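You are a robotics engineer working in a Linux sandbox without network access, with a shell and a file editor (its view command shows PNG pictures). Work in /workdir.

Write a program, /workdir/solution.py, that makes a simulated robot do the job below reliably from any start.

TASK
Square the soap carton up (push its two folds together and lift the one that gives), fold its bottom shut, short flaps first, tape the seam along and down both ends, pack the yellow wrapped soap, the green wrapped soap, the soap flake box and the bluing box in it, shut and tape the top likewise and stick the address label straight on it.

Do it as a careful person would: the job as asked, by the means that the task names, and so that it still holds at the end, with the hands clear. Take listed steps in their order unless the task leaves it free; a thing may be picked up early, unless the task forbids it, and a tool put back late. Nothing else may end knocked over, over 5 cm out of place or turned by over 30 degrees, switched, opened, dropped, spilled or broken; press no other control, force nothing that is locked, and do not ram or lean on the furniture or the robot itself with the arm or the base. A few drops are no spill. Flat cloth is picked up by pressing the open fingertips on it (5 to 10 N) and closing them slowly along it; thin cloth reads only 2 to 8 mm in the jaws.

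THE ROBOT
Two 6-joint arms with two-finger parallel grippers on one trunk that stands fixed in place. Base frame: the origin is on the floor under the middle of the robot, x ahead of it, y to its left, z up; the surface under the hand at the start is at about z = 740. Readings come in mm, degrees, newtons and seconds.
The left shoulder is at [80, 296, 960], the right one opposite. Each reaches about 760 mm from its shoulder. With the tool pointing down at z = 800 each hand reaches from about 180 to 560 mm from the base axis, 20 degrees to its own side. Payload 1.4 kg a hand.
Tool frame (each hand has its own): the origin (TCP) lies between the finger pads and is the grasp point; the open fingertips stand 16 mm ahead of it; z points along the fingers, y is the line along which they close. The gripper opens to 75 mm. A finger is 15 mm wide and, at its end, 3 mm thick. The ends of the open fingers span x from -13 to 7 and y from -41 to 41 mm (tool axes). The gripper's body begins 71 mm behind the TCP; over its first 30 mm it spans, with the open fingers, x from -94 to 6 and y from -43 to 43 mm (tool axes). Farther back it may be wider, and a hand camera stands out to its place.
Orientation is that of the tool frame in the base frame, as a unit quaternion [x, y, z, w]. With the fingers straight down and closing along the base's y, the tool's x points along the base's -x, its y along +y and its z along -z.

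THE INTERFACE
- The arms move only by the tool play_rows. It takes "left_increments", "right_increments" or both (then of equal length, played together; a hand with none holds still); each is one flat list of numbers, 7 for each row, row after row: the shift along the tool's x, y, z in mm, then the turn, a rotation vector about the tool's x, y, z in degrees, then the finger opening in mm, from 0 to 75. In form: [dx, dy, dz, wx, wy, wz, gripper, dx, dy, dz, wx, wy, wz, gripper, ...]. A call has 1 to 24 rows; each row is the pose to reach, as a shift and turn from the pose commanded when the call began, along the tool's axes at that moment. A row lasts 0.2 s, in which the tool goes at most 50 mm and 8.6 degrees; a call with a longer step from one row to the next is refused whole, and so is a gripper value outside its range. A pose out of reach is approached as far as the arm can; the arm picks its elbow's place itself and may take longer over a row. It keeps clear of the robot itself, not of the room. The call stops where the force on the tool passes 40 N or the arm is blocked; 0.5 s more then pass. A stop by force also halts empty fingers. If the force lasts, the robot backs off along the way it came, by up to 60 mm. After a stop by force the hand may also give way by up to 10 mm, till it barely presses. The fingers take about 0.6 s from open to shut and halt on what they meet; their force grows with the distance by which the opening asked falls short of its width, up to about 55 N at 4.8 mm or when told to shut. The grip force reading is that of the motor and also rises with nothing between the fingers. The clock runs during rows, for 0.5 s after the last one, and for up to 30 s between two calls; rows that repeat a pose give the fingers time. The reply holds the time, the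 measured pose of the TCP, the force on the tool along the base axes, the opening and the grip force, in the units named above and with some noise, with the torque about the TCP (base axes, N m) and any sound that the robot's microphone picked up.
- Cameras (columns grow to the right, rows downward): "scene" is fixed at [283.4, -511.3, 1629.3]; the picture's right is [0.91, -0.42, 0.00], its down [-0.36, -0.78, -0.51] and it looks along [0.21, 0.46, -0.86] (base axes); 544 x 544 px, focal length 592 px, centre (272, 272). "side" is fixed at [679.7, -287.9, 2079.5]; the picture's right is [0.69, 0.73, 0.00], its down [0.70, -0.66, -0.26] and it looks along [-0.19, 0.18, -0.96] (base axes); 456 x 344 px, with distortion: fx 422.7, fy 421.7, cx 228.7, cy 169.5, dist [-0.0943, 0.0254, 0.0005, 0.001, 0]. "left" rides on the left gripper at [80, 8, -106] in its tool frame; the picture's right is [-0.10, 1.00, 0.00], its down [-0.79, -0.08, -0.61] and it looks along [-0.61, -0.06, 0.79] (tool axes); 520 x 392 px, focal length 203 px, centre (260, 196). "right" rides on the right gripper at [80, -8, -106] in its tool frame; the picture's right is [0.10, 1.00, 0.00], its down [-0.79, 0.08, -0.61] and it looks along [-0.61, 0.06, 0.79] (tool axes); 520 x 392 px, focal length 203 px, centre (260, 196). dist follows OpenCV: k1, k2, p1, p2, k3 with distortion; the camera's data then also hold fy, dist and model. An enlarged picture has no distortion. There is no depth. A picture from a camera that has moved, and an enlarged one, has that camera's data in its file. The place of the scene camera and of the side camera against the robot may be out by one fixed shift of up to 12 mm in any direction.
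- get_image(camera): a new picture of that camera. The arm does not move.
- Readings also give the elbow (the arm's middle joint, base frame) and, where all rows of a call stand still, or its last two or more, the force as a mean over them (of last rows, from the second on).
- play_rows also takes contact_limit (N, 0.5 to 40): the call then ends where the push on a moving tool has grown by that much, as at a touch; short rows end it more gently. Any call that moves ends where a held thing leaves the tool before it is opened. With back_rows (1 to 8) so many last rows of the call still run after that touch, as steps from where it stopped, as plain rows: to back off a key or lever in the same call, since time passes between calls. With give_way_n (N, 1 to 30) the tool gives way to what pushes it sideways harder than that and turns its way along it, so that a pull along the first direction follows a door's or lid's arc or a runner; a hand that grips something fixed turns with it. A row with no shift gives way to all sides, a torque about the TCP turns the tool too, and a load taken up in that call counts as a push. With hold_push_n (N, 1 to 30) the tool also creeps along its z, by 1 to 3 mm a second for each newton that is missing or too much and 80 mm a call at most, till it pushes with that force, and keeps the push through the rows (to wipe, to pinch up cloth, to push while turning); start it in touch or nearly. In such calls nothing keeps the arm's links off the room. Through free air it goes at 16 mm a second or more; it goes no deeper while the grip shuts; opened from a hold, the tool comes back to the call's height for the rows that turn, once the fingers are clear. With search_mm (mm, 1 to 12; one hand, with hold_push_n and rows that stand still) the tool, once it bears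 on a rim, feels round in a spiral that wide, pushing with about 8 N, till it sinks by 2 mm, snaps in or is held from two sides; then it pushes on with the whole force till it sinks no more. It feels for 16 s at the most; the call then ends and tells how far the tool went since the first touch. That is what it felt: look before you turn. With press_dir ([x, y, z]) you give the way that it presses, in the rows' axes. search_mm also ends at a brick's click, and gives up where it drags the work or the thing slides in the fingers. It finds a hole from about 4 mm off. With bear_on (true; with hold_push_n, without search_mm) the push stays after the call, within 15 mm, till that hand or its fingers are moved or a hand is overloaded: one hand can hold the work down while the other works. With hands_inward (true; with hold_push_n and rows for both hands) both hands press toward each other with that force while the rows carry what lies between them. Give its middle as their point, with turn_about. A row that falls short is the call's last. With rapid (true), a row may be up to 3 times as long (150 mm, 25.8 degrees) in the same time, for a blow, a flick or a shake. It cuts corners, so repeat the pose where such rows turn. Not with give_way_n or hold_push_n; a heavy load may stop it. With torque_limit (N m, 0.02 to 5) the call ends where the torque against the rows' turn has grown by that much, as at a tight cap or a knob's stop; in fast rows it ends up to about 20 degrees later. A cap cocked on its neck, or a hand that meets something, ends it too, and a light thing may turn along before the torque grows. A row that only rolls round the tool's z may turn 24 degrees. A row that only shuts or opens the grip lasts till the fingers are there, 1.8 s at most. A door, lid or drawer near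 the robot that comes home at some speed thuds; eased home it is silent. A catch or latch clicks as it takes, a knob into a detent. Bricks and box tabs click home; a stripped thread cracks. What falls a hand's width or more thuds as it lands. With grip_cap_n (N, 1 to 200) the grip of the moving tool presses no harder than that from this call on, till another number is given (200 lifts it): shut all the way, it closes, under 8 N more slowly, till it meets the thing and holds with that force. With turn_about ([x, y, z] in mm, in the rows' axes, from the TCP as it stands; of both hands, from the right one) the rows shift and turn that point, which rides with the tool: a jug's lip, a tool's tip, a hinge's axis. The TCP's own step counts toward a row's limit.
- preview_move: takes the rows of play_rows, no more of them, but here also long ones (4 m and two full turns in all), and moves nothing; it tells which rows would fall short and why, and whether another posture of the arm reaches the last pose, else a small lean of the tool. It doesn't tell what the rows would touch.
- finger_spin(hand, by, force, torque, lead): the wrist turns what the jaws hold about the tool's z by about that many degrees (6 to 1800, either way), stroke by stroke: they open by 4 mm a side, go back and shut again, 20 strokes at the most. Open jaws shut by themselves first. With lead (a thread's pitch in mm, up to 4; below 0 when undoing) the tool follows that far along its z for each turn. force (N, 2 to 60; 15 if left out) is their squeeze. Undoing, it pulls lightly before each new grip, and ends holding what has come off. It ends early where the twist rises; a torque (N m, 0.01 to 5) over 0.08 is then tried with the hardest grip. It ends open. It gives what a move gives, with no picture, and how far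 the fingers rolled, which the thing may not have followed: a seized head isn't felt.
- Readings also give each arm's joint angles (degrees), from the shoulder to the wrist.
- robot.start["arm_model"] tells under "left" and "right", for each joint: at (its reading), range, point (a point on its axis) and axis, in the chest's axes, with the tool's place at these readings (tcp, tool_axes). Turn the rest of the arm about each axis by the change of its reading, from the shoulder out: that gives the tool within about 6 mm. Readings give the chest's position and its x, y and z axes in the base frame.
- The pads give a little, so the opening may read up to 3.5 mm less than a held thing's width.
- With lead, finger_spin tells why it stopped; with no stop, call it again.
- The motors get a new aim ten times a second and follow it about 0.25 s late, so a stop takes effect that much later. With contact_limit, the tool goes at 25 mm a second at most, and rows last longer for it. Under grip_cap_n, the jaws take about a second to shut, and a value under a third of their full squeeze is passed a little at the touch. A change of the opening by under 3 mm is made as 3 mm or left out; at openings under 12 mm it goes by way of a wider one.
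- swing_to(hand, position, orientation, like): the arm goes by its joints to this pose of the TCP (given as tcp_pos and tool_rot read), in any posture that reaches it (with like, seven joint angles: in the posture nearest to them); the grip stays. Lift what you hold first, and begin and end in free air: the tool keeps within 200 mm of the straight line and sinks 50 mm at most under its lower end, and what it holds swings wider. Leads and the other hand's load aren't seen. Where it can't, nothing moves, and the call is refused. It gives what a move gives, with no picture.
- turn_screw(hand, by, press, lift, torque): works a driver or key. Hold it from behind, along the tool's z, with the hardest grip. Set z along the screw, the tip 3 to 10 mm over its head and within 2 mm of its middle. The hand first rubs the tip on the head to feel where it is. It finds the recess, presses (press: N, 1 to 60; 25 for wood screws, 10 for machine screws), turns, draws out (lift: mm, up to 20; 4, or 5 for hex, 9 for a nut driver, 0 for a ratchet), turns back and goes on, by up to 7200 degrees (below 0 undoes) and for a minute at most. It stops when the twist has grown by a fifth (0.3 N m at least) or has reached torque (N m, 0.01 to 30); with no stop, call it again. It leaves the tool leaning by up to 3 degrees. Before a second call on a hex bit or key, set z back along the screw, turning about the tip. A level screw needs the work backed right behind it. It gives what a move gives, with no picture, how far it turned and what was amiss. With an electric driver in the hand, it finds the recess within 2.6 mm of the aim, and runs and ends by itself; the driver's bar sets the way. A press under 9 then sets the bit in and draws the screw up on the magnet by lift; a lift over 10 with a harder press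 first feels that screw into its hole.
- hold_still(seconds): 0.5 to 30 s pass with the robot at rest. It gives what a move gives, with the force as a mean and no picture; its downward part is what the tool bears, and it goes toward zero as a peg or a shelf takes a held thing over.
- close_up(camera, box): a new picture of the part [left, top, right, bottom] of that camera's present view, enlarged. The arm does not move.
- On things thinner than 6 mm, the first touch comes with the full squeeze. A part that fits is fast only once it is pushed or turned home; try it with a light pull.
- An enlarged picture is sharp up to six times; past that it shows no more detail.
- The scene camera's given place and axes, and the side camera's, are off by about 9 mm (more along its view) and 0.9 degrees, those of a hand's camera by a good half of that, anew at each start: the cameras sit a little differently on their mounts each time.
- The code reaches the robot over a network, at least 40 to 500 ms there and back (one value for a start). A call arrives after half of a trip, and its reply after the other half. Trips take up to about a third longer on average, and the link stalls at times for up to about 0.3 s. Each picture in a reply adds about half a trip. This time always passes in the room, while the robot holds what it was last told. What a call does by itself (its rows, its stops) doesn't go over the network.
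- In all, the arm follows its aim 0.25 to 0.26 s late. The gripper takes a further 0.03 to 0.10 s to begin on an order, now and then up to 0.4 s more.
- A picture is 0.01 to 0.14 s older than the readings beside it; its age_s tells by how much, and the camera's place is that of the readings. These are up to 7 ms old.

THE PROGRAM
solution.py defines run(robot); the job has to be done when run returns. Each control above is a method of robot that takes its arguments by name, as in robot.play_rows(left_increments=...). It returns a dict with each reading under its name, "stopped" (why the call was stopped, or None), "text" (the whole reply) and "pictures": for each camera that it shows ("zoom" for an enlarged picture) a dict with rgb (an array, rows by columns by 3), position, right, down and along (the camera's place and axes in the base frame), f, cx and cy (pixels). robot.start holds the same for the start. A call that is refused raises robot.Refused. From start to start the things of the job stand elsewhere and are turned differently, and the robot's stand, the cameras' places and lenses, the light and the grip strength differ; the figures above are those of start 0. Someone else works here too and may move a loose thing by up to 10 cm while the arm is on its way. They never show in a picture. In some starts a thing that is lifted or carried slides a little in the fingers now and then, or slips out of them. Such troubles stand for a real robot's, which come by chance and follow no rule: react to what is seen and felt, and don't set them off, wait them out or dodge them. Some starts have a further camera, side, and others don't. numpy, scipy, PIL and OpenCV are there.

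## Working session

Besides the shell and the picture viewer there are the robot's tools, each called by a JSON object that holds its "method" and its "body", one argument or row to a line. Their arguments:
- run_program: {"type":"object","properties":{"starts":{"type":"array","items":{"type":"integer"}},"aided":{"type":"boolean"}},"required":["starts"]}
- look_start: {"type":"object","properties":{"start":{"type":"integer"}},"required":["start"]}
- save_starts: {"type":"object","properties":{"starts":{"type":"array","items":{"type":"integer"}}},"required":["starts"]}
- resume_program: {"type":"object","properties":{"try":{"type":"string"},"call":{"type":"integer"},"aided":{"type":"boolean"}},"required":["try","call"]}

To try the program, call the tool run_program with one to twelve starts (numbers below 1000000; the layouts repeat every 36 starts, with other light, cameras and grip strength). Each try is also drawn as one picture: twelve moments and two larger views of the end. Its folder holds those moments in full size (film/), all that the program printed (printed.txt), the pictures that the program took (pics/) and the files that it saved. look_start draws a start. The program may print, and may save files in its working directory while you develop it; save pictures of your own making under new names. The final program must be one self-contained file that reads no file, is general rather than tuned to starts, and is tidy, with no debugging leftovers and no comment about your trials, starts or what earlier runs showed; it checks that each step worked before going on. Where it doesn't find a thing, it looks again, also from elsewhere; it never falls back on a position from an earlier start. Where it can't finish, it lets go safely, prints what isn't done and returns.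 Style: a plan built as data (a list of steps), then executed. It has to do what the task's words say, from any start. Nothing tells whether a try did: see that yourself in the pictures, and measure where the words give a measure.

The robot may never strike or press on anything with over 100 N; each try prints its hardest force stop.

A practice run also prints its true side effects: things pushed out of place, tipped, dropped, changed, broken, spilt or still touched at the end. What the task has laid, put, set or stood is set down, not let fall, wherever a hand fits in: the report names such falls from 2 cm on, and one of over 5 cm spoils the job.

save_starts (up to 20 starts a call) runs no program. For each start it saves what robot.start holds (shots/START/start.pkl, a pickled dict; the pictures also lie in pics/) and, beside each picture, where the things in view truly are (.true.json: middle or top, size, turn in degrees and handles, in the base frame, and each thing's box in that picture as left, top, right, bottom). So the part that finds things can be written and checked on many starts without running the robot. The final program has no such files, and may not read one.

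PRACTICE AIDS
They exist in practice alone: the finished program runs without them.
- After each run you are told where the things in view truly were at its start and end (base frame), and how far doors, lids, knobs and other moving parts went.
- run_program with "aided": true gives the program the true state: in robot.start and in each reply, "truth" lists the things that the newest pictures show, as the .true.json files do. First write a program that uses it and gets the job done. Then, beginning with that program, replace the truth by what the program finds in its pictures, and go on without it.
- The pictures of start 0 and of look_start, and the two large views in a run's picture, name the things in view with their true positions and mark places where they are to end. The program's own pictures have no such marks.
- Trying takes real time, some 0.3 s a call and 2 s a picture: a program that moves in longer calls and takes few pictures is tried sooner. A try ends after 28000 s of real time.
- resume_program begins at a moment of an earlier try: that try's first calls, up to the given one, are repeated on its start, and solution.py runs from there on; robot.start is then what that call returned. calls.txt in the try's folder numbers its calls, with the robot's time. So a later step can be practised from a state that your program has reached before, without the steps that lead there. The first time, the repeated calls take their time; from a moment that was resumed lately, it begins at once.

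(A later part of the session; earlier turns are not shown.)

View /workdir/dev/t.png

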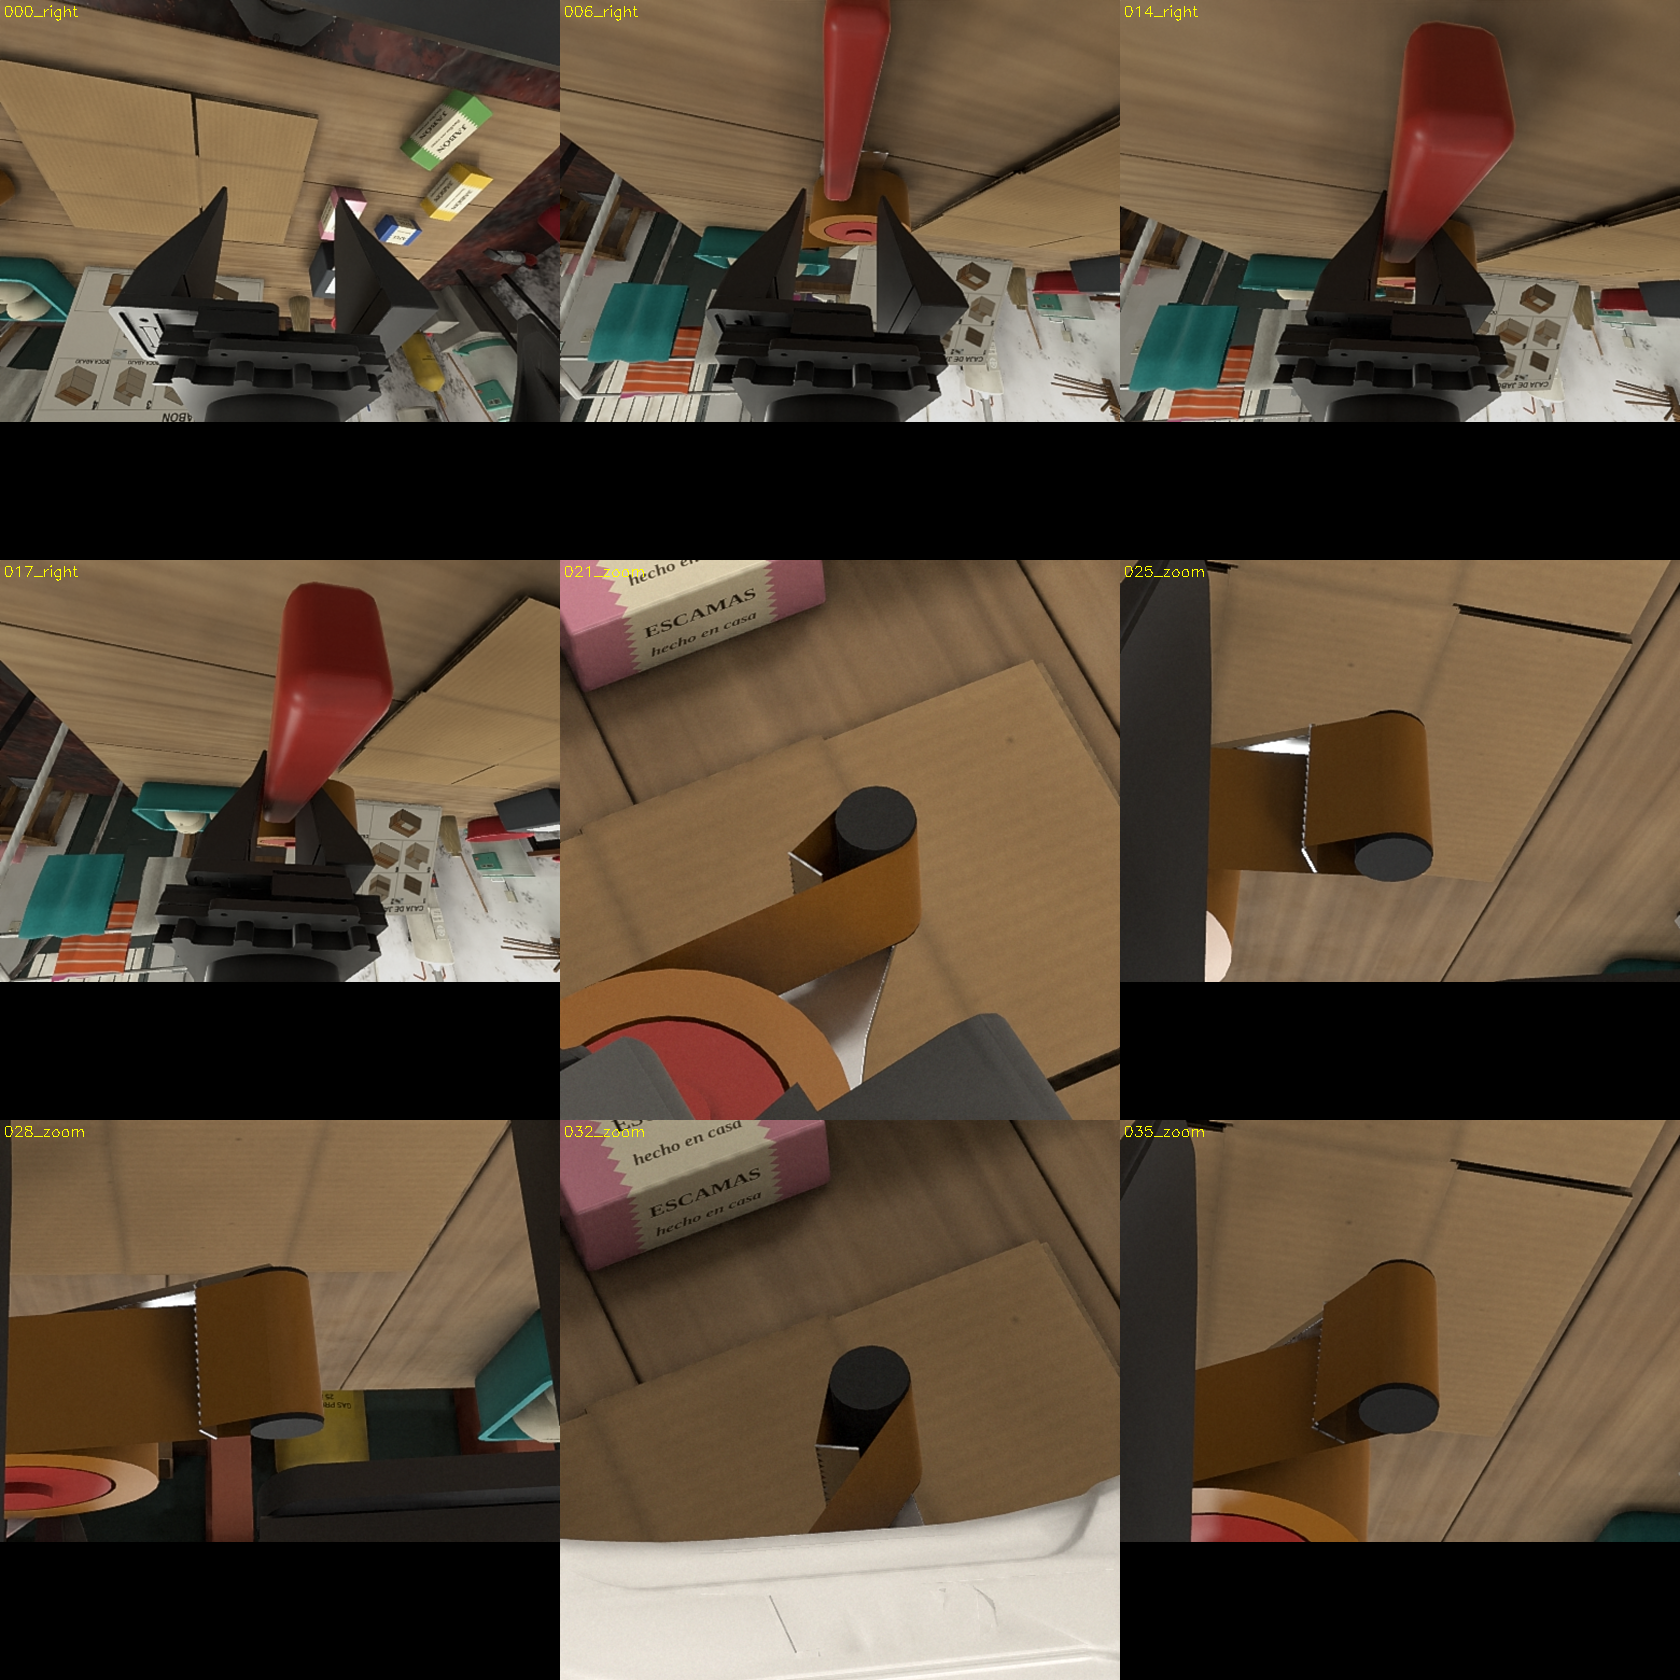

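```bash
cd /workdir && ls src dev runs | head -150 && wc -l src/*.py
```

```text
dev:
007_start0.free
007_start0.trk
007_start21.free
007_start21.trk
ba.py
ba2.py
ba3.py
c1.py
cal
ck
dbg.py
e1.py
e10.py
e11.py
e12.py
e13.py
e14.py
e15.py
e16.py
e17.py
e18.py
e19.py
e2.py
e20.py
e21.py
e3.py
e4.py
e5.py
e6.py
e7.py
e8.py
e9.py
f1.py
fl.py
g1.py
g2.py
g3.py
k.py
k2.py
k3.py
kin.py
lib.py
lib0.py
log.txt
m0.png
m1.png
m2.png
map.py
mont.py
o1.py
p1.py
p2.py
p3.py
sq.py
t.png
t2.png
tile.py
tips.py
tn.py
truth.py

runs:
003_start6
004_start3
005_start0
006_start21
007_start0
007_start21
008_start0
008_start9
009_start0
010_start0
011_start0
012_start0
013_start0
014_start0
015_start0
016_start0
017_start0
018_start0
019_start0
020_start0
021_start0
021_start9
022_start0
022_start9
023_start0
024_start0
025_start0
026_start0
027_start0
028_start0
029_start0
030_start0
031_start0
032_start0
033_start0
034_start0

src:
a_base.py
b_shape.py
c_calib.py
d_rig.py
e_plan.py
f_carton.py
  164 src/a_base.py
   52 src/b_shape.py
  234 src/c_calib.py
  157 src/d_rig.py
  174 src/e_plan.py
   52 src/f_carton.py
  833 total
```

```bash
cd /workdir && cat src/a_base.py src/b_shape.py
```

```text
import functools
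import math

import cv2
import numpy as np
from scipy.spatial.distance import cdist
from scipy.spatial.transform import Rotation

HANDS = ("left", "right")
OTHER = {"left": "right", "right": "left"}
TABLE = 740.0


# ---------------------------------------------------------------- geometry

def vec(*values):
    return np.array(values, float)


def unit(v):
    return np.asarray(v, float) / np.linalg.norm(v)


def turn(rotvec):
    """Rotation matrix of a rotation vector in degrees."""
    return cv2.Rodrigues(np.radians(np.asarray(rotvec, float)))[0]


def turn_of(matrix):
    return np.degrees(Rotation.from_matrix(matrix).as_rotvec())


def cos(angle):
    return math.cos(math.radians(angle))


def sin(angle):
    return math.sin(math.radians(angle))


def rx(a):
    return np.array([[1, 0, 0], [0, cos(a), -sin(a)], [0, sin(a), cos(a)]])


def ry(a):
    return np.array([[cos(a), 0, sin(a)], [0, 1, 0], [-sin(a), 0, cos(a)]])


def rz(a):
    return np.array([[cos(a), -sin(a), 0], [sin(a), cos(a), 0], [0, 0, 1]])


def heading(v):
    return math.degrees(math.atan2(v[1], v[0]))


def wrap(angle, period=360.0):
    return (angle + period / 2) % period - period / 2


def tool_axes(z, x):
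    """Tool frame with the fingers along z and its x as near to x as can be."""
    z = unit(z)
    x = unit(np.asarray(x, float) - z * np.dot(z, x))
    return np.column_stack([x, np.cross(z, x), z])


DOWN = ry(180)
UP = vec(0, 0, 1)


class Pose:
    """A place p and axes R; pose @ pose chains, pose(points) maps points."""

    def __init__(self, p=(0, 0, 0), R=np.eye(3)):
        self.p, self.R = np.array(p, float), np.array(R, float)

    def __matmul__(self, other):
        return Pose(self(other.p), self.R @ other.R)

    def __call__(self, points):
        return np.asarray(points, float) @ self.R.T + self.p

    def inv(self):
        return Pose(-self.R.T @ self.p, self.R.T)

    def shifted(self, shift):
        return Pose(self.p + shift, self.R)

    def towards(self, other, share):
        twist = turn_of(self.R.T @ other.R)
        return Pose(self.p + share * (other.p - self.p), self.R @ turn(share * twist))

    def gap(self, other):
        return np.linalg.norm(other.p - self.p), np.linalg.norm(turn_of(self.R.T @ other.R))


# ---------------------------------------------------------------- the arms

SIDE = {"left": -1, "right": 1}
SAFE_RANGE = np.array([[-100, 120], [-60, 110], [32, 168], [-86, 86], [5, 175], [-116, 116.0]])
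UPPER_ARM, FOREARM, WRIST = vec(0, 0, 264), vec(-60, 0, 245), vec(0, 0, 73.9)
WRIST_TO_TCP = vec(44, 0, 166.4)


def arm_base(hand):
    return vec(60, -300 * SIDE[hand], 960)


def arm_frames(hand, q):
    """Frames of upper arm, forearm, wrist link and tool for six joint angles."""
    s = SIDE[hand]
    upper = Pose(arm_base(hand), rz(s * q[0])) @ Pose((20, 0, 0), ry(q[1]))
    fore = upper @ Pose(UPPER_ARM, ry(q[2]))
    wrist = fore @ Pose(FOREARM, ry(q[3]))
    tool = wrist @ Pose(WRIST, rx(s * (q[4] - 90)) @ rz(s * q[5])) @ Pose(WRIST_TO_TCP)
    return upper, fore, wrist, tool


def forward(hand, q):
    return arm_frames(hand, q)[-1]


def inverse(hand, pose):
    """Joint angles for a tool pose; too far away, the elbow angle comes out too small."""
    s = SIDE[hand]
    centre = pose(-WRIST_TO_TCP) - arm_base(hand)
    yaw = heading(centre)
    local = rz(-yaw) @ pose.R
    lean = math.degrees(math.asin(min(1, max(-1, -local[1, 2]))))
    pitch = wrap(heading(local[[2, 0], 2]) - 135) + 135
    roll = heading(((ry(pitch) @ rx(lean)).T @ local)[:, 0])
    out = math.hypot(centre[0], centre[1]) - 20 - WRIST[2] * sin(pitch)
    up = centre[2] - WRIST[2] * cos(pitch)
    a, b = UPPER_ARM[2], math.hypot(FOREARM[0], FOREARM[2])
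    bend_cos = (out ** 2 + up ** 2 - a * a - b * b) / (2 * a * b)
    bend = math.degrees(math.acos(min(1, max(-1, bend_cos))))
    shoulder = heading((up, out)) - heading((a + b * cos(bend), b * sin(bend)))
    elbow = bend + heading((FOREARM[2], -FOREARM[0])) - 100 * max(0.0, bend_cos - 1)
    return vec(s * yaw, shoulder, elbow, pitch - shoulder - elbow, 90 + s * lean, s * roll)


def sag(q):
    """How far the joints give under the arm's own weight, beyond their readings."""
    pitch = q[1] + q[2] + q[3]
    hang = 0.9 * sin(pitch) * cos(q[4] - 90) + 0.5 * sin(pitch) - 0.22 * cos(pitch)
    lean = 0.5 * cos(pitch) * -sin(q[4] - 90)
    fore = 3.2 * sin(q[1] + q[2] - 14) + hang
    upper = 8.0 * sin(q[1]) + fore
    return vec(0, 0.04 * upper, 0.04 * fore, 0.45 * hang + 0.14 * np.tanh(hang / 0.05),
               0.45 * lean + 0.14 * np.tanh(lean / 0.05), 0)


FRICTION = vec(0.22, 0.52, 0.55, 0.38, 0.45, 0.42)
STIFFNESS = vec(80, 80, 80, 10, 10, 10)
TIP = vec(0, 0, 15)


def pushing(hand, pose, force, point=TIP):
    """The pose to command so that the soft arm stands at pose, exerting force at a tool point."""
    q = inverse(hand, pose)
    slopes = np.array([forward(hand, q + d)(point) - forward(hand, q - d)(point) for d in 0.5 * np.eye(6)])
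    torques = np.degrees(slopes) @ np.asarray(force, float) / 1000
    return forward(hand, q + np.degrees(torques / STIFFNESS))

# ---------------------------------------------------------------- shapes and clearance

class Block:
    """A block: the pose of its middle and its size along that pose's axes."""

    def __init__(self, pose, size):
        self.pose, self.size = pose, np.array(size, float)

    def corners(self):
        return self.pose(self.size / 2 * np.array([(x, y, z) for x in (-1, 1) for y in (-1, 1) for z in (-1, 1)]))


FINGER_SECTIONS = ((12.5, 3, -9), (5, 4, -16), (-4, 6, -25), (-14, 8, -34), (-25, 13, -45), (-38, 19, -60), (-54, 26, -94))
FINGER_BALLS = np.array([[x, thick - r, z, r] for z, thick, back in FINGER_SECTIONS for r in [max(3.5, thick / 2)]
                         for x in np.linspace(8 - r, back + r, 2 + int((8 - back) / (2 * r + 12)))])
BODY_BALLS = np.array([[x, y, -75, 14] for x in (-80, -55, -30, -5) for y in (-30, 0, 30)]
                      + [[-44, 0, z, 31] for z in (-105, -135, -170)]
                      + [[-80, 0, -100, 15], [88, 0, -121, 19]] + [[x, 0, -122, 6] for x in range(0, 70, 11)], float)
WRIST_BALLS = np.array([[0, 0, 0, 38], [0, 0, 40, 34], [-50, 0, 74, 34], [0, 0, 74, 34]], float)
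ARM_BALLS = np.array([[-60, 0, z, 36] for z in (60, 110, 160, 205)] + [[0, 0, 0, 48]], float)


def placed(pose, balls):
    return np.column_stack([pose(balls[:, :3]), balls[:, 3]])


@functools.lru_cache(maxsize=None)
def gripper_balls(opening):
    finger = FINGER_BALLS + (0, opening / 2, 0, 0)
    return np.vstack([np.stack([finger, finger * (1, -1, 1, 1)], 1).reshape(-1, 4), BODY_BALLS])


def hand_balls(hand, pose, opening, q):
    """Balls (centre, radius) that cover fingers, gripper, camera and forearm; the fingertips come first."""
    _, fore, wrist, _ = arm_frames(hand, q)
    return np.vstack([placed(pose, gripper_balls(opening)), placed(wrist, WRIST_BALLS), placed(fore, ARM_BALLS)])


def clearances(balls, blocks):
    """For each ball, its distance from the nearest of the blocks."""
    places, axes, sizes = (np.array(v) for v in zip(*[(b.pose.p, b.pose.R, b.size) for b in blocks]))
    excess = np.abs((balls[:, :3] - places[:, None]) @ axes) - sizes[:, None] / 2
    return (np.sqrt((np.maximum(excess, 0) ** 2).sum(2)) + np.minimum(excess.max(2), 0)).min(0) - balls[:, 3]


def balls_apart(a, b):
    return (cdist(a[:, :3], b[:, :3]) - b[:, 3]).min(1) - a[:, 3]


ROBOT = [Block(Pose((0, 0, 900)), (260, 300, 700)), Block(Pose((0, 0, 920)), (250, 720, 180))]
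TABLE_TOP = Block(Pose((600, 0, TABLE - 50)), (800, 2000, 100))
```

```bash
cd /workdir && cat src/d_rig.py src/e_plan.py src/f_carton.py
```

```text
# ---------------------------------------------------------------- moving

class Trouble(Exception):
    """A step did not work out."""


def in_steps(start, goals, step, spin):
    """Rows of poses, by hand, through the goals, no more than step mm and spin degrees apart."""
    rows = []
    for goal in goals:
        far, turned = np.max([start[h].gap(goal[h]) for h in goal], axis=0)
        count = max(1, int(np.ceil(max(far / step, turned / spin) - 1e-6)))
        rows += [{h: start[h].towards(goal[h], (i + 1) / count) for h in goal} for i in range(count)]
        start = goal
    return rows


class Rig:
    """The robot in true coordinates: corrects readings and commands by the calibration."""

    def __init__(self, robot):
        self.robot, self.reply = robot, robot.start
        self.offsets = {h: np.zeros(6) for h in HANDS}
        self.scene_shift = np.zeros(6)
        self.told = {h: self.read(h) for h in HANDS}
        self.aim = {h: self.pose(h) for h in HANDS}
        self.lead = {h: np.zeros(6) for h in HANDS}
        self.led = {h: inverse(h, self.aim[h]) for h in HANDS}
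        self.grip = {h: float(np.clip(round(self.opening(h)), 0, 75)) for h in HANDS}
        self.nominal_mounts = {h: Pose((80, -8 * SIDE[h], -106), tool_axes(
            (-0.6097, 0.0597 * SIDE[h], 0.7902), (0.0974 * SIDE[h], 0.9953, 0))) for h in HANDS}
        self.mounts = dict(self.nominal_mounts)
        self.held = {h: np.zeros((0, 4)) for h in HANDS}

    def read(self, hand):
        return Pose(self.reply[hand + "_tcp_pos"], Rotation.from_quat(self.reply[hand + "_tool_rot"]).as_matrix())

    def opening(self, hand):
        return self.reply[hand + "_opening"]

    def force(self, hand):
        return np.array(self.reply.get(hand + "_mean force", self.reply[hand + "_ft_force"]), float)

    def to_true(self, hand, pose):
        q = inverse(hand, pose)
        return forward(hand, q + sag(q) + self.offsets[hand])

    def pose(self, hand):
        return self.to_true(hand, self.read(hand))

    def room(self, hand, pose):
        """Degrees that the joints have left to their ends at this pose."""
        q = inverse(hand, pose) - self.offsets[hand]
        return min((q - SAFE_RANGE[:, 0]).min(), (SAFE_RANGE[:, 1] - q).min())

    def adopt(self, calibration):
        self.offsets, self.mounts = calibration["offsets"], calibration["mounts"]
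        self.scene_shift = calibration["scene"]
        self.aim = {h: forward(h, self.led[h] + self.offsets[h]) for h in HANDS}

    def look(self, camera, box=None):
        if box is None:
            picture = self.robot.get_image(camera=camera)["pictures"][camera]
        else:
            picture = self.robot.close_up(camera=camera, box=[int(v) for v in box])["pictures"]["zoom"]
        view = View(picture, camera)
        if camera == "scene":
            view.pose = nudged(view.told, self.scene_shift)
            return view
        tool = view.told @ self.nominal_mounts[camera].inv()
        view.joints = inverse(camera, tool)
        view.tool = self.to_true(camera, tool)
        view.pose = view.tool @ self.mounts[camera]
        if box is None:
            for outline in GRIPPER_OUTLINE:
                cv2.fillPoly(view.free, [np.array(outline)], 0)
        return view

    def command(self, hand, pose):
        """The pose to ask for, with the joints led on by as much as their friction holds them back."""
        q = inverse(hand, pose) - self.offsets[hand]
        self.lead[hand] = np.clip(self.lead[hand] + 2.5 * (q - self.led[hand]), -FRICTION, FRICTION)
        self.led[hand] = q
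        return forward(hand, np.clip(q - sag(q) + self.lead[hand], SAFE_RANGE[:, 0], SAFE_RANGE[:, 1]))

    def follow(self, paths, grips=None, step=35.0, spin=7.0, rest=0, **options):
        """Leads one or both hands through lists of poses in step; returns why it stopped, or None."""
        grips = {h: float((grips or {}).get(h, self.grip[h])) for h in paths}
        goals = [{h: path[min(k, len(path) - 1)] for h, path in paths.items()}
                 for k in range(max(len(path) for path in paths.values()))]
        goals = in_steps(self.aim, goals, step, spin)
        rows = in_steps(self.told, [{h: self.command(h, goal[h]) for h in paths} for goal in goals], 49.5, 8.5)
        rows += [rows[-1]] * rest
        self.grip.update(grips)
        for first in range(0, len(rows), 24):
            chunk, increments = rows[first:first + 24], {}
            for h in paths:
                shifts = [self.told[h].inv() @ row[h] for row in chunk]
                increments[h + "_increments"] = [float(v) for s in shifts for v in (*s.p, *turn_of(s.R), grips[h])]
            self.reply = self.robot.play_rows(**increments, **options)
            stopped = self.reply["stopped"] or next((k for k in self.reply if "out of reach" in k), None)
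            if stopped: log('STOP', [l for l in self.reply["text"].split(chr(10)) if not l.startswith(('left_', 'right_', 'chest', 'time')) and 'allow a turn' not in l])  # DEV
            for h in paths:
                self.told[h] = self.read(h) if stopped else chunk[-1][h]
                self.aim[h] = self.pose(h) if stopped else goals[-1][h]
            if stopped:
                return stopped
        return None

    def go(self, hand, *poses, grip=None, **options):
        return self.follow({hand: poses}, None if grip is None else {hand: grip}, **options)

    def joint_path(self, hand, goal, start=None):
        """Poses on the way to a goal along a straight line in joint space."""
        a, b = inverse(hand, start or self.aim[hand]), inverse(hand, goal)
        count = int(np.abs(b - a).max() / 3) + 1
        fine = [forward(hand, a + (b - a) * i / count) for i in range(count + 1)]
        path = [fine[0]]
        for pose, after in zip(fine[1:], fine[2:]):
            far, turned = path[-1].gap(after)
            if far > 44 or turned > 7.8:
                path.append(pose)
        return path[1:] + [goal]

    def set_grip(self, hand, grip, rest=3, **options):
        return self.go(hand, self.aim[hand], grip=grip, rest=rest, **options)

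    def settle(self, hand, goal, within=1.5, tries=3):
        """Moves the command on until the hand itself stands at the goal."""
        for _ in range(tries):
            at = self.pose(hand)
            far, turned = at.gap(goal)
            if far < within and turned < within:
                break
            aim = self.aim[hand]
            self.go(hand, Pose(aim.p + 0.9 * (goal.p - at.p), turn(0.9 * turn_of(goal.R @ at.R.T)) @ aim.R), rest=1)


SURVEY = {"left": [(12, 5, 104, 66, 90, 10), (12, 8, 100, 62, 112, -55), (40, -2, 108, 62, 116, -80),
                   (20, 22, 80, 48, 80, -75), (8, 8, 116, 42, 56, 40), (20, 18, 86, 76, 72, 85)],
          "right": [(6, 5, 104, 66, 90, 5), (-12, 8, 100, 62, 112, -62), (14, -2, 108, 62, 118, -100),
                    (20, 22, 80, 48, 80, -75), (8, 8, 116, 42, 56, 40), (20, 18, 86, 76, 72, 85)]}


def survey(rig):
    """Both hands look at the table from several postures; calibrates from these views."""
    views = []
    for k in range(6):
        rig.follow({h: rig.joint_path(h, forward(h, SURVEY[h][k])) for h in HANDS}, {h: 75 for h in HANDS},
                   step=45, spin=8, rest=2)
        views += [rig.look(h) for h in HANDS]
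        if k == 1:
            views.append(rig.look("scene"))
    calibration = calibrate(views, rig.nominal_mounts)
    rig.adopt(calibration)
    return views, calibration

# ---------------------------------------------------------------- choosing postures

class Stance:
    """Poses of one or both hands at one moment, with the work that their tips may touch."""

    def __init__(self, poses, work=(), openings=None, held=()):
        self.poses, self.work, self.openings, self.held = poses, list(work), openings or {}, held


COMFORT = vec(10, 10, 14, 10, 10, 12)


def strain(rig, stance, obstacles):
    """How far joints and clearances fall short of what is comfortable; all zero if they don't."""
    parts, bodies = [], []
    for hand, pose in stance.poses.items():
        q, opening = inverse(hand, pose), stance.openings.get(hand, 0)
        parts.append(1.5 * (COMFORT - np.minimum(q - SAFE_RANGE[:, 0], SAFE_RANGE[:, 1] - q)))
        bodies.append(hand_balls(hand, pose, opening, q))
        behind_tips = np.linalg.norm(gripper_balls(opening)[:, [0, 2]] - (0, 15), axis=1)
        wanted = np.r_[np.clip(0.2 * behind_tips - 3, -3, 12), np.full(9, 15)]
        parts.append(wanted - clearances(bodies[-1], stance.work + [TABLE_TOP]))
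        parts.append(14 - clearances(bodies[-1], obstacles + ROBOT))
    if len(stance.held):
        parts.append(10 - clearances(stance.held, obstacles + ROBOT))
        bodies[-1] = np.vstack([bodies[-1], stance.held])
    if len(bodies) == 2:
        parts.append(25 - balls_apart(*bodies))
    return np.maximum(np.concatenate(parts), 0)


def minimise(residuals, x, rounds=14, longest=1.5):
    """Damped Gauss-Newton steps on the sum of squares; gives the numbers and their residuals."""
    now, damping = residuals(x), 1.0
    for _ in range(rounds):
        slopes = np.array([residuals(x + d) - now for d in 0.02 * np.eye(len(x))]).T / 0.02
        for _ in range(5):
            step = np.linalg.solve(slopes.T @ slopes + damping * np.eye(len(x)), -slopes.T @ now)
            step *= min(1.0, longest / (np.abs(step).max() + 1e-9))
            after = residuals(x + step)
            if after @ after < now @ now:
                break
            damping, longest = 5 * damping, 0.6 * np.abs(step).max()
        else:
            break
        gain, x, now, damping = now @ now - after @ after, x + step, after, damping / 3
        if gain < 0.3 + 0.01 * (now @ now):
            break
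    return x, now


def tune(rig, stances_of, usual, leeway, obstacles=(), starts=()):
    """The numbers near the usual ones for which all stances are comfortable, and the worst strain left."""
    usual, leeway, best = np.array(usual, float), np.array(leeway, float), None

    def residuals(x):
        return np.concatenate([2 * x] + [strain(rig, s, list(obstacles)) for s in stances_of(usual + leeway * x)])

    for first in (usual, *starts):
        x, left = minimise(residuals, (np.array(first) - usual) / leeway)
        if best is None or left @ left < best[0]:
            best = left @ left, usual + leeway * x, left[len(x):].max()
        if best[2] < 3:
            break
    return best[1:]


def leaning(frame, toward, left, spin):
    """Fingers down in a frame, the hand spun about them and then leant along its x and y."""
    return frame.R @ turn((-left, toward, 0)) @ rz(spin) @ DOWN


# ---------------------------------------------------------------- ways through free air

class Space:
    """Tells which joint angles of one arm keep clear of blocks and of the other arm."""

    def __init__(self, rig, hand, blocks, other, opening, held):
        self.hand, self.blocks, self.other = hand, list(blocks) + ROBOT + [TABLE_TOP], other
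        self.opening, self.held = opening, held
        self.low, self.high = (SAFE_RANGE + rig.offsets[hand][:, None] + (2, -2)).T
        self.ends = []

    def balls(self, q):
        pose = forward(self.hand, q)
        return np.vstack([hand_balls(self.hand, pose, self.opening, q), placed(pose, self.held)])

    def room(self, q):
        balls = self.balls(q)
        return min(clearances(balls, self.blocks).min(), balls_apart(balls, self.other).min() - 8)

    def free(self, q):
        """Well clear, or near an end of the way and no closer to things than that end is."""
        return self.room(q) >= min([22] + [room - 1.5 + 0.7 * np.abs(q - end).max() for end, room in self.ends])

    def open_between(self, a, b):
        count = int(np.abs((b - a) * JOINT_REACH).sum() / 14) + 2
        return all(self.free(a + (b - a) * share) for share in (0.5 + 0.618 * np.arange(count)) % 1)

    def way(self, start, goal):
        """Joint angles from start to goal, by way of as few and as near postures as can be found."""
        self.ends = [(q, self.room(q)) for q in (start, goal)]
        if self.open_between(start, goal):
            return [start, goal]
        random = np.random.default_rng(0)
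        trees = [[start]], [[goal]]
        for k in range(1500):
            mine, theirs = trees[k % 2], trees[1 - k % 2]
            stem = mine[random.integers(len(mine))]
            spread = random.choice([4, 10, 20]) * vec(0.7, 0.7, 0.7, 1.2, 1.2, 1.5)
            share = random.choice([0, 0.3, 0.5])
            q = np.clip(stem[-1] + share * (theirs[0][0] - stem[-1]) + random.normal(0, spread), self.low, self.high)
            if self.free(q) and self.open_between(stem[-1], q):
                mine.append(stem + [q])
                for branch in sorted(theirs, key=lambda b: np.abs(b[-1] - q).sum())[:2]:
                    if self.open_between(q, branch[-1]):
                        return self.shortened((mine[-1] + branch[::-1])[::1 - 2 * (k % 2)])
        raise Trouble(f"no free way for the {self.hand} hand")

    def shortened(self, way):
        for _ in range(3):
            for i in range(len(way) - 2, 0, -1):
                if self.open_between(way[i - 1], way[i + 1]):
                    del way[i]
                    continue
                nearer = 0.6 * way[i] + 0.2 * (way[i - 1] + way[i + 1])
                if self.free(nearer) and all(self.open_between(nearer, way[j]) for j in (i - 1, i + 1)):
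                    way[i] = nearer
        return way


JOINT_REACH = vec(6, 6, 5, 4, 3, 2)


def row_joints(hand, way, step):
    """Joint angles along a way, one row of motion apart."""
    rows = [way[0]]
    for a, b in zip(way, way[1:]):
        count = int(np.abs(b - a).max() / 0.8) + 1
        fine = [a + (b - a) * (i + 1) / count for i in range(count)]
        for q in fine[:-1]:
            far, turned = forward(hand, rows[-1]).gap(forward(hand, q))
            if far > 0.8 * step or turned > step / 7:
                rows.append(q)
        rows.append(b)
    return rows


def travel(rig, goals, blocks, grips=None, step=44.0, rest=0):
    """Takes one or both hands through free air to their goals, together where that is safe."""
    grips = grips or {}
    at = {h: inverse(h, rig.pose(h) if h not in goals else rig.aim[h]) for h in HANDS}
    spaces = {h: Space(rig, h, blocks, None, max(rig.grip[h], grips.get(h, 0)), rig.held[h]) for h in HANDS}
    ends = {h: inverse(h, goal) for h, goal in goals.items()}
    order = sorted(goals, key=lambda h: -balls_apart(spaces[h].balls(ends[h]), spaces[OTHER[h]].balls(at[OTHER[h]])).min())
    rows = {}
    for hand in order:
        if rig.room(hand, goals[hand]) < -2:
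            raise Trouble(f"out of reach for the {hand} hand")
        spaces[hand].other = spaces[OTHER[hand]].balls(at[OTHER[hand]])
        rows[hand] = row_joints(hand, spaces[hand].way(at[hand], ends[hand]), step)
        at[hand] = ends[hand]
    if len(order) == 2:
        first, second = order
        for wait in range(0, len(rows[first]) + 3, 3):
            later = rows[second][:1] * wait + rows[second]
            pairs = [(rows[first][min(k, len(rows[first]) - 1)], q) for k, q in enumerate(later + later[-1:] * len(rows[first]))]
            if all(balls_apart(spaces[first].balls(a), spaces[second].balls(b)).min() > 25 for a, b in pairs):
                break
        rows[second] = later
    stopped = rig.follow({h: [forward(h, q) for q in rows[h][1:]] for h in rows}, grips, step=49, spin=8.4, rest=rest)
    if stopped:
        raise Trouble(f"stopped on the way: {stopped}")

# ---------------------------------------------------------------- the carton

BOARD, FLAP = 3.5, 86.0
HALF_LENGTH, HALF_WIDTH, SHORT_HINGE, LONG_HINGE = 121.75, 86.75, 47.0, 50.5
FLAPS = {"left": (0, 1), "right": (0, -1), "far": (1, 0), "near": (-1, 0)}


def flap_frame(box, flap, angle):
    """Frame on the hinge of an upper flap: x out of its outer face, z up the flap. box is the frame
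    of the standing carton: in the middle of its walls, y along the seam to the left, z up."""
    x, y = FLAPS[flap]
    return box @ Pose((x * HALF_WIDTH, y * HALF_LENGTH, LONG_HINGE if x else SHORT_HINGE),
                      rz(heading((x, y))) @ ry(-angle))


def carton_blocks(box, angles, solid=True):
    """The standing carton as blocks: its walls down to the table, and the upper flaps at these angles."""
    depth = box.p[2] - TABLE
    blocks = [Block(flap_frame(box, f, a) @ Pose((0, 0, FLAP / 2)), (BOARD, 233 if FLAPS[f][0] else 163, FLAP))
              for f, a in angles.items()]
    if solid:
        return blocks + [Block(box @ Pose((0, 0, (SHORT_HINGE - depth) / 2)), (177, 247, SHORT_HINGE + depth))]
    return blocks + [Block(flap_frame(box, f, 0) @ Pose((0, 0, -(depth + 50) / 2)),
                           (BOARD, 247 if FLAPS[f][0] else 177, depth + 50)) for f in FLAPS]


def fingertip(axes, normal, opening=0.0, side=0):
    """The point of a fingertip, in the tool frame, that meets a face with this outward normal."""
    return vec(0.5, side * (opening / 2 + 1), 13.5) - vec(6.5, 1.5, 2.5) * np.tanh(3 * axes.T @ normal)


def touching(axes, point, normal, gap=0.0, opening=0.0, side=0):
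    return Pose(point + gap * normal - axes @ fingertip(axes, normal, opening, side), axes)


def on_flap(box, flap, angle, radius, along, axes, gap=0.0, opening=0.0, side=0):
    """The hand with a fingertip on the outer face of a flap; along counts toward the box's x or y."""
    frame = flap_frame(box, flap, angle)
    point = frame((BOARD / 2, 0, radius)) + along * box.R[:, 1 if FLAPS[flap][0] else 0]
    return touching(axes, point, frame.R[:, 0], gap, opening, side)


def flap_push(box, flap, angle, radius):
    """The force that a flap takes, this far from its hinge, on its way to being shut."""
    moment = (290 if FLAPS[flap][0] else 205) * min(1.0, 0.1 + angle / 60)
    return -moment / radius * flap_frame(box, flap, angle).R[:, 0]


def blend(x, at, knots):
    """Numbers between rows of x, which hold at the knots."""
    return np.array([np.interp(at, knots, column) for column in np.reshape(x, (len(knots), -1)).T])
```

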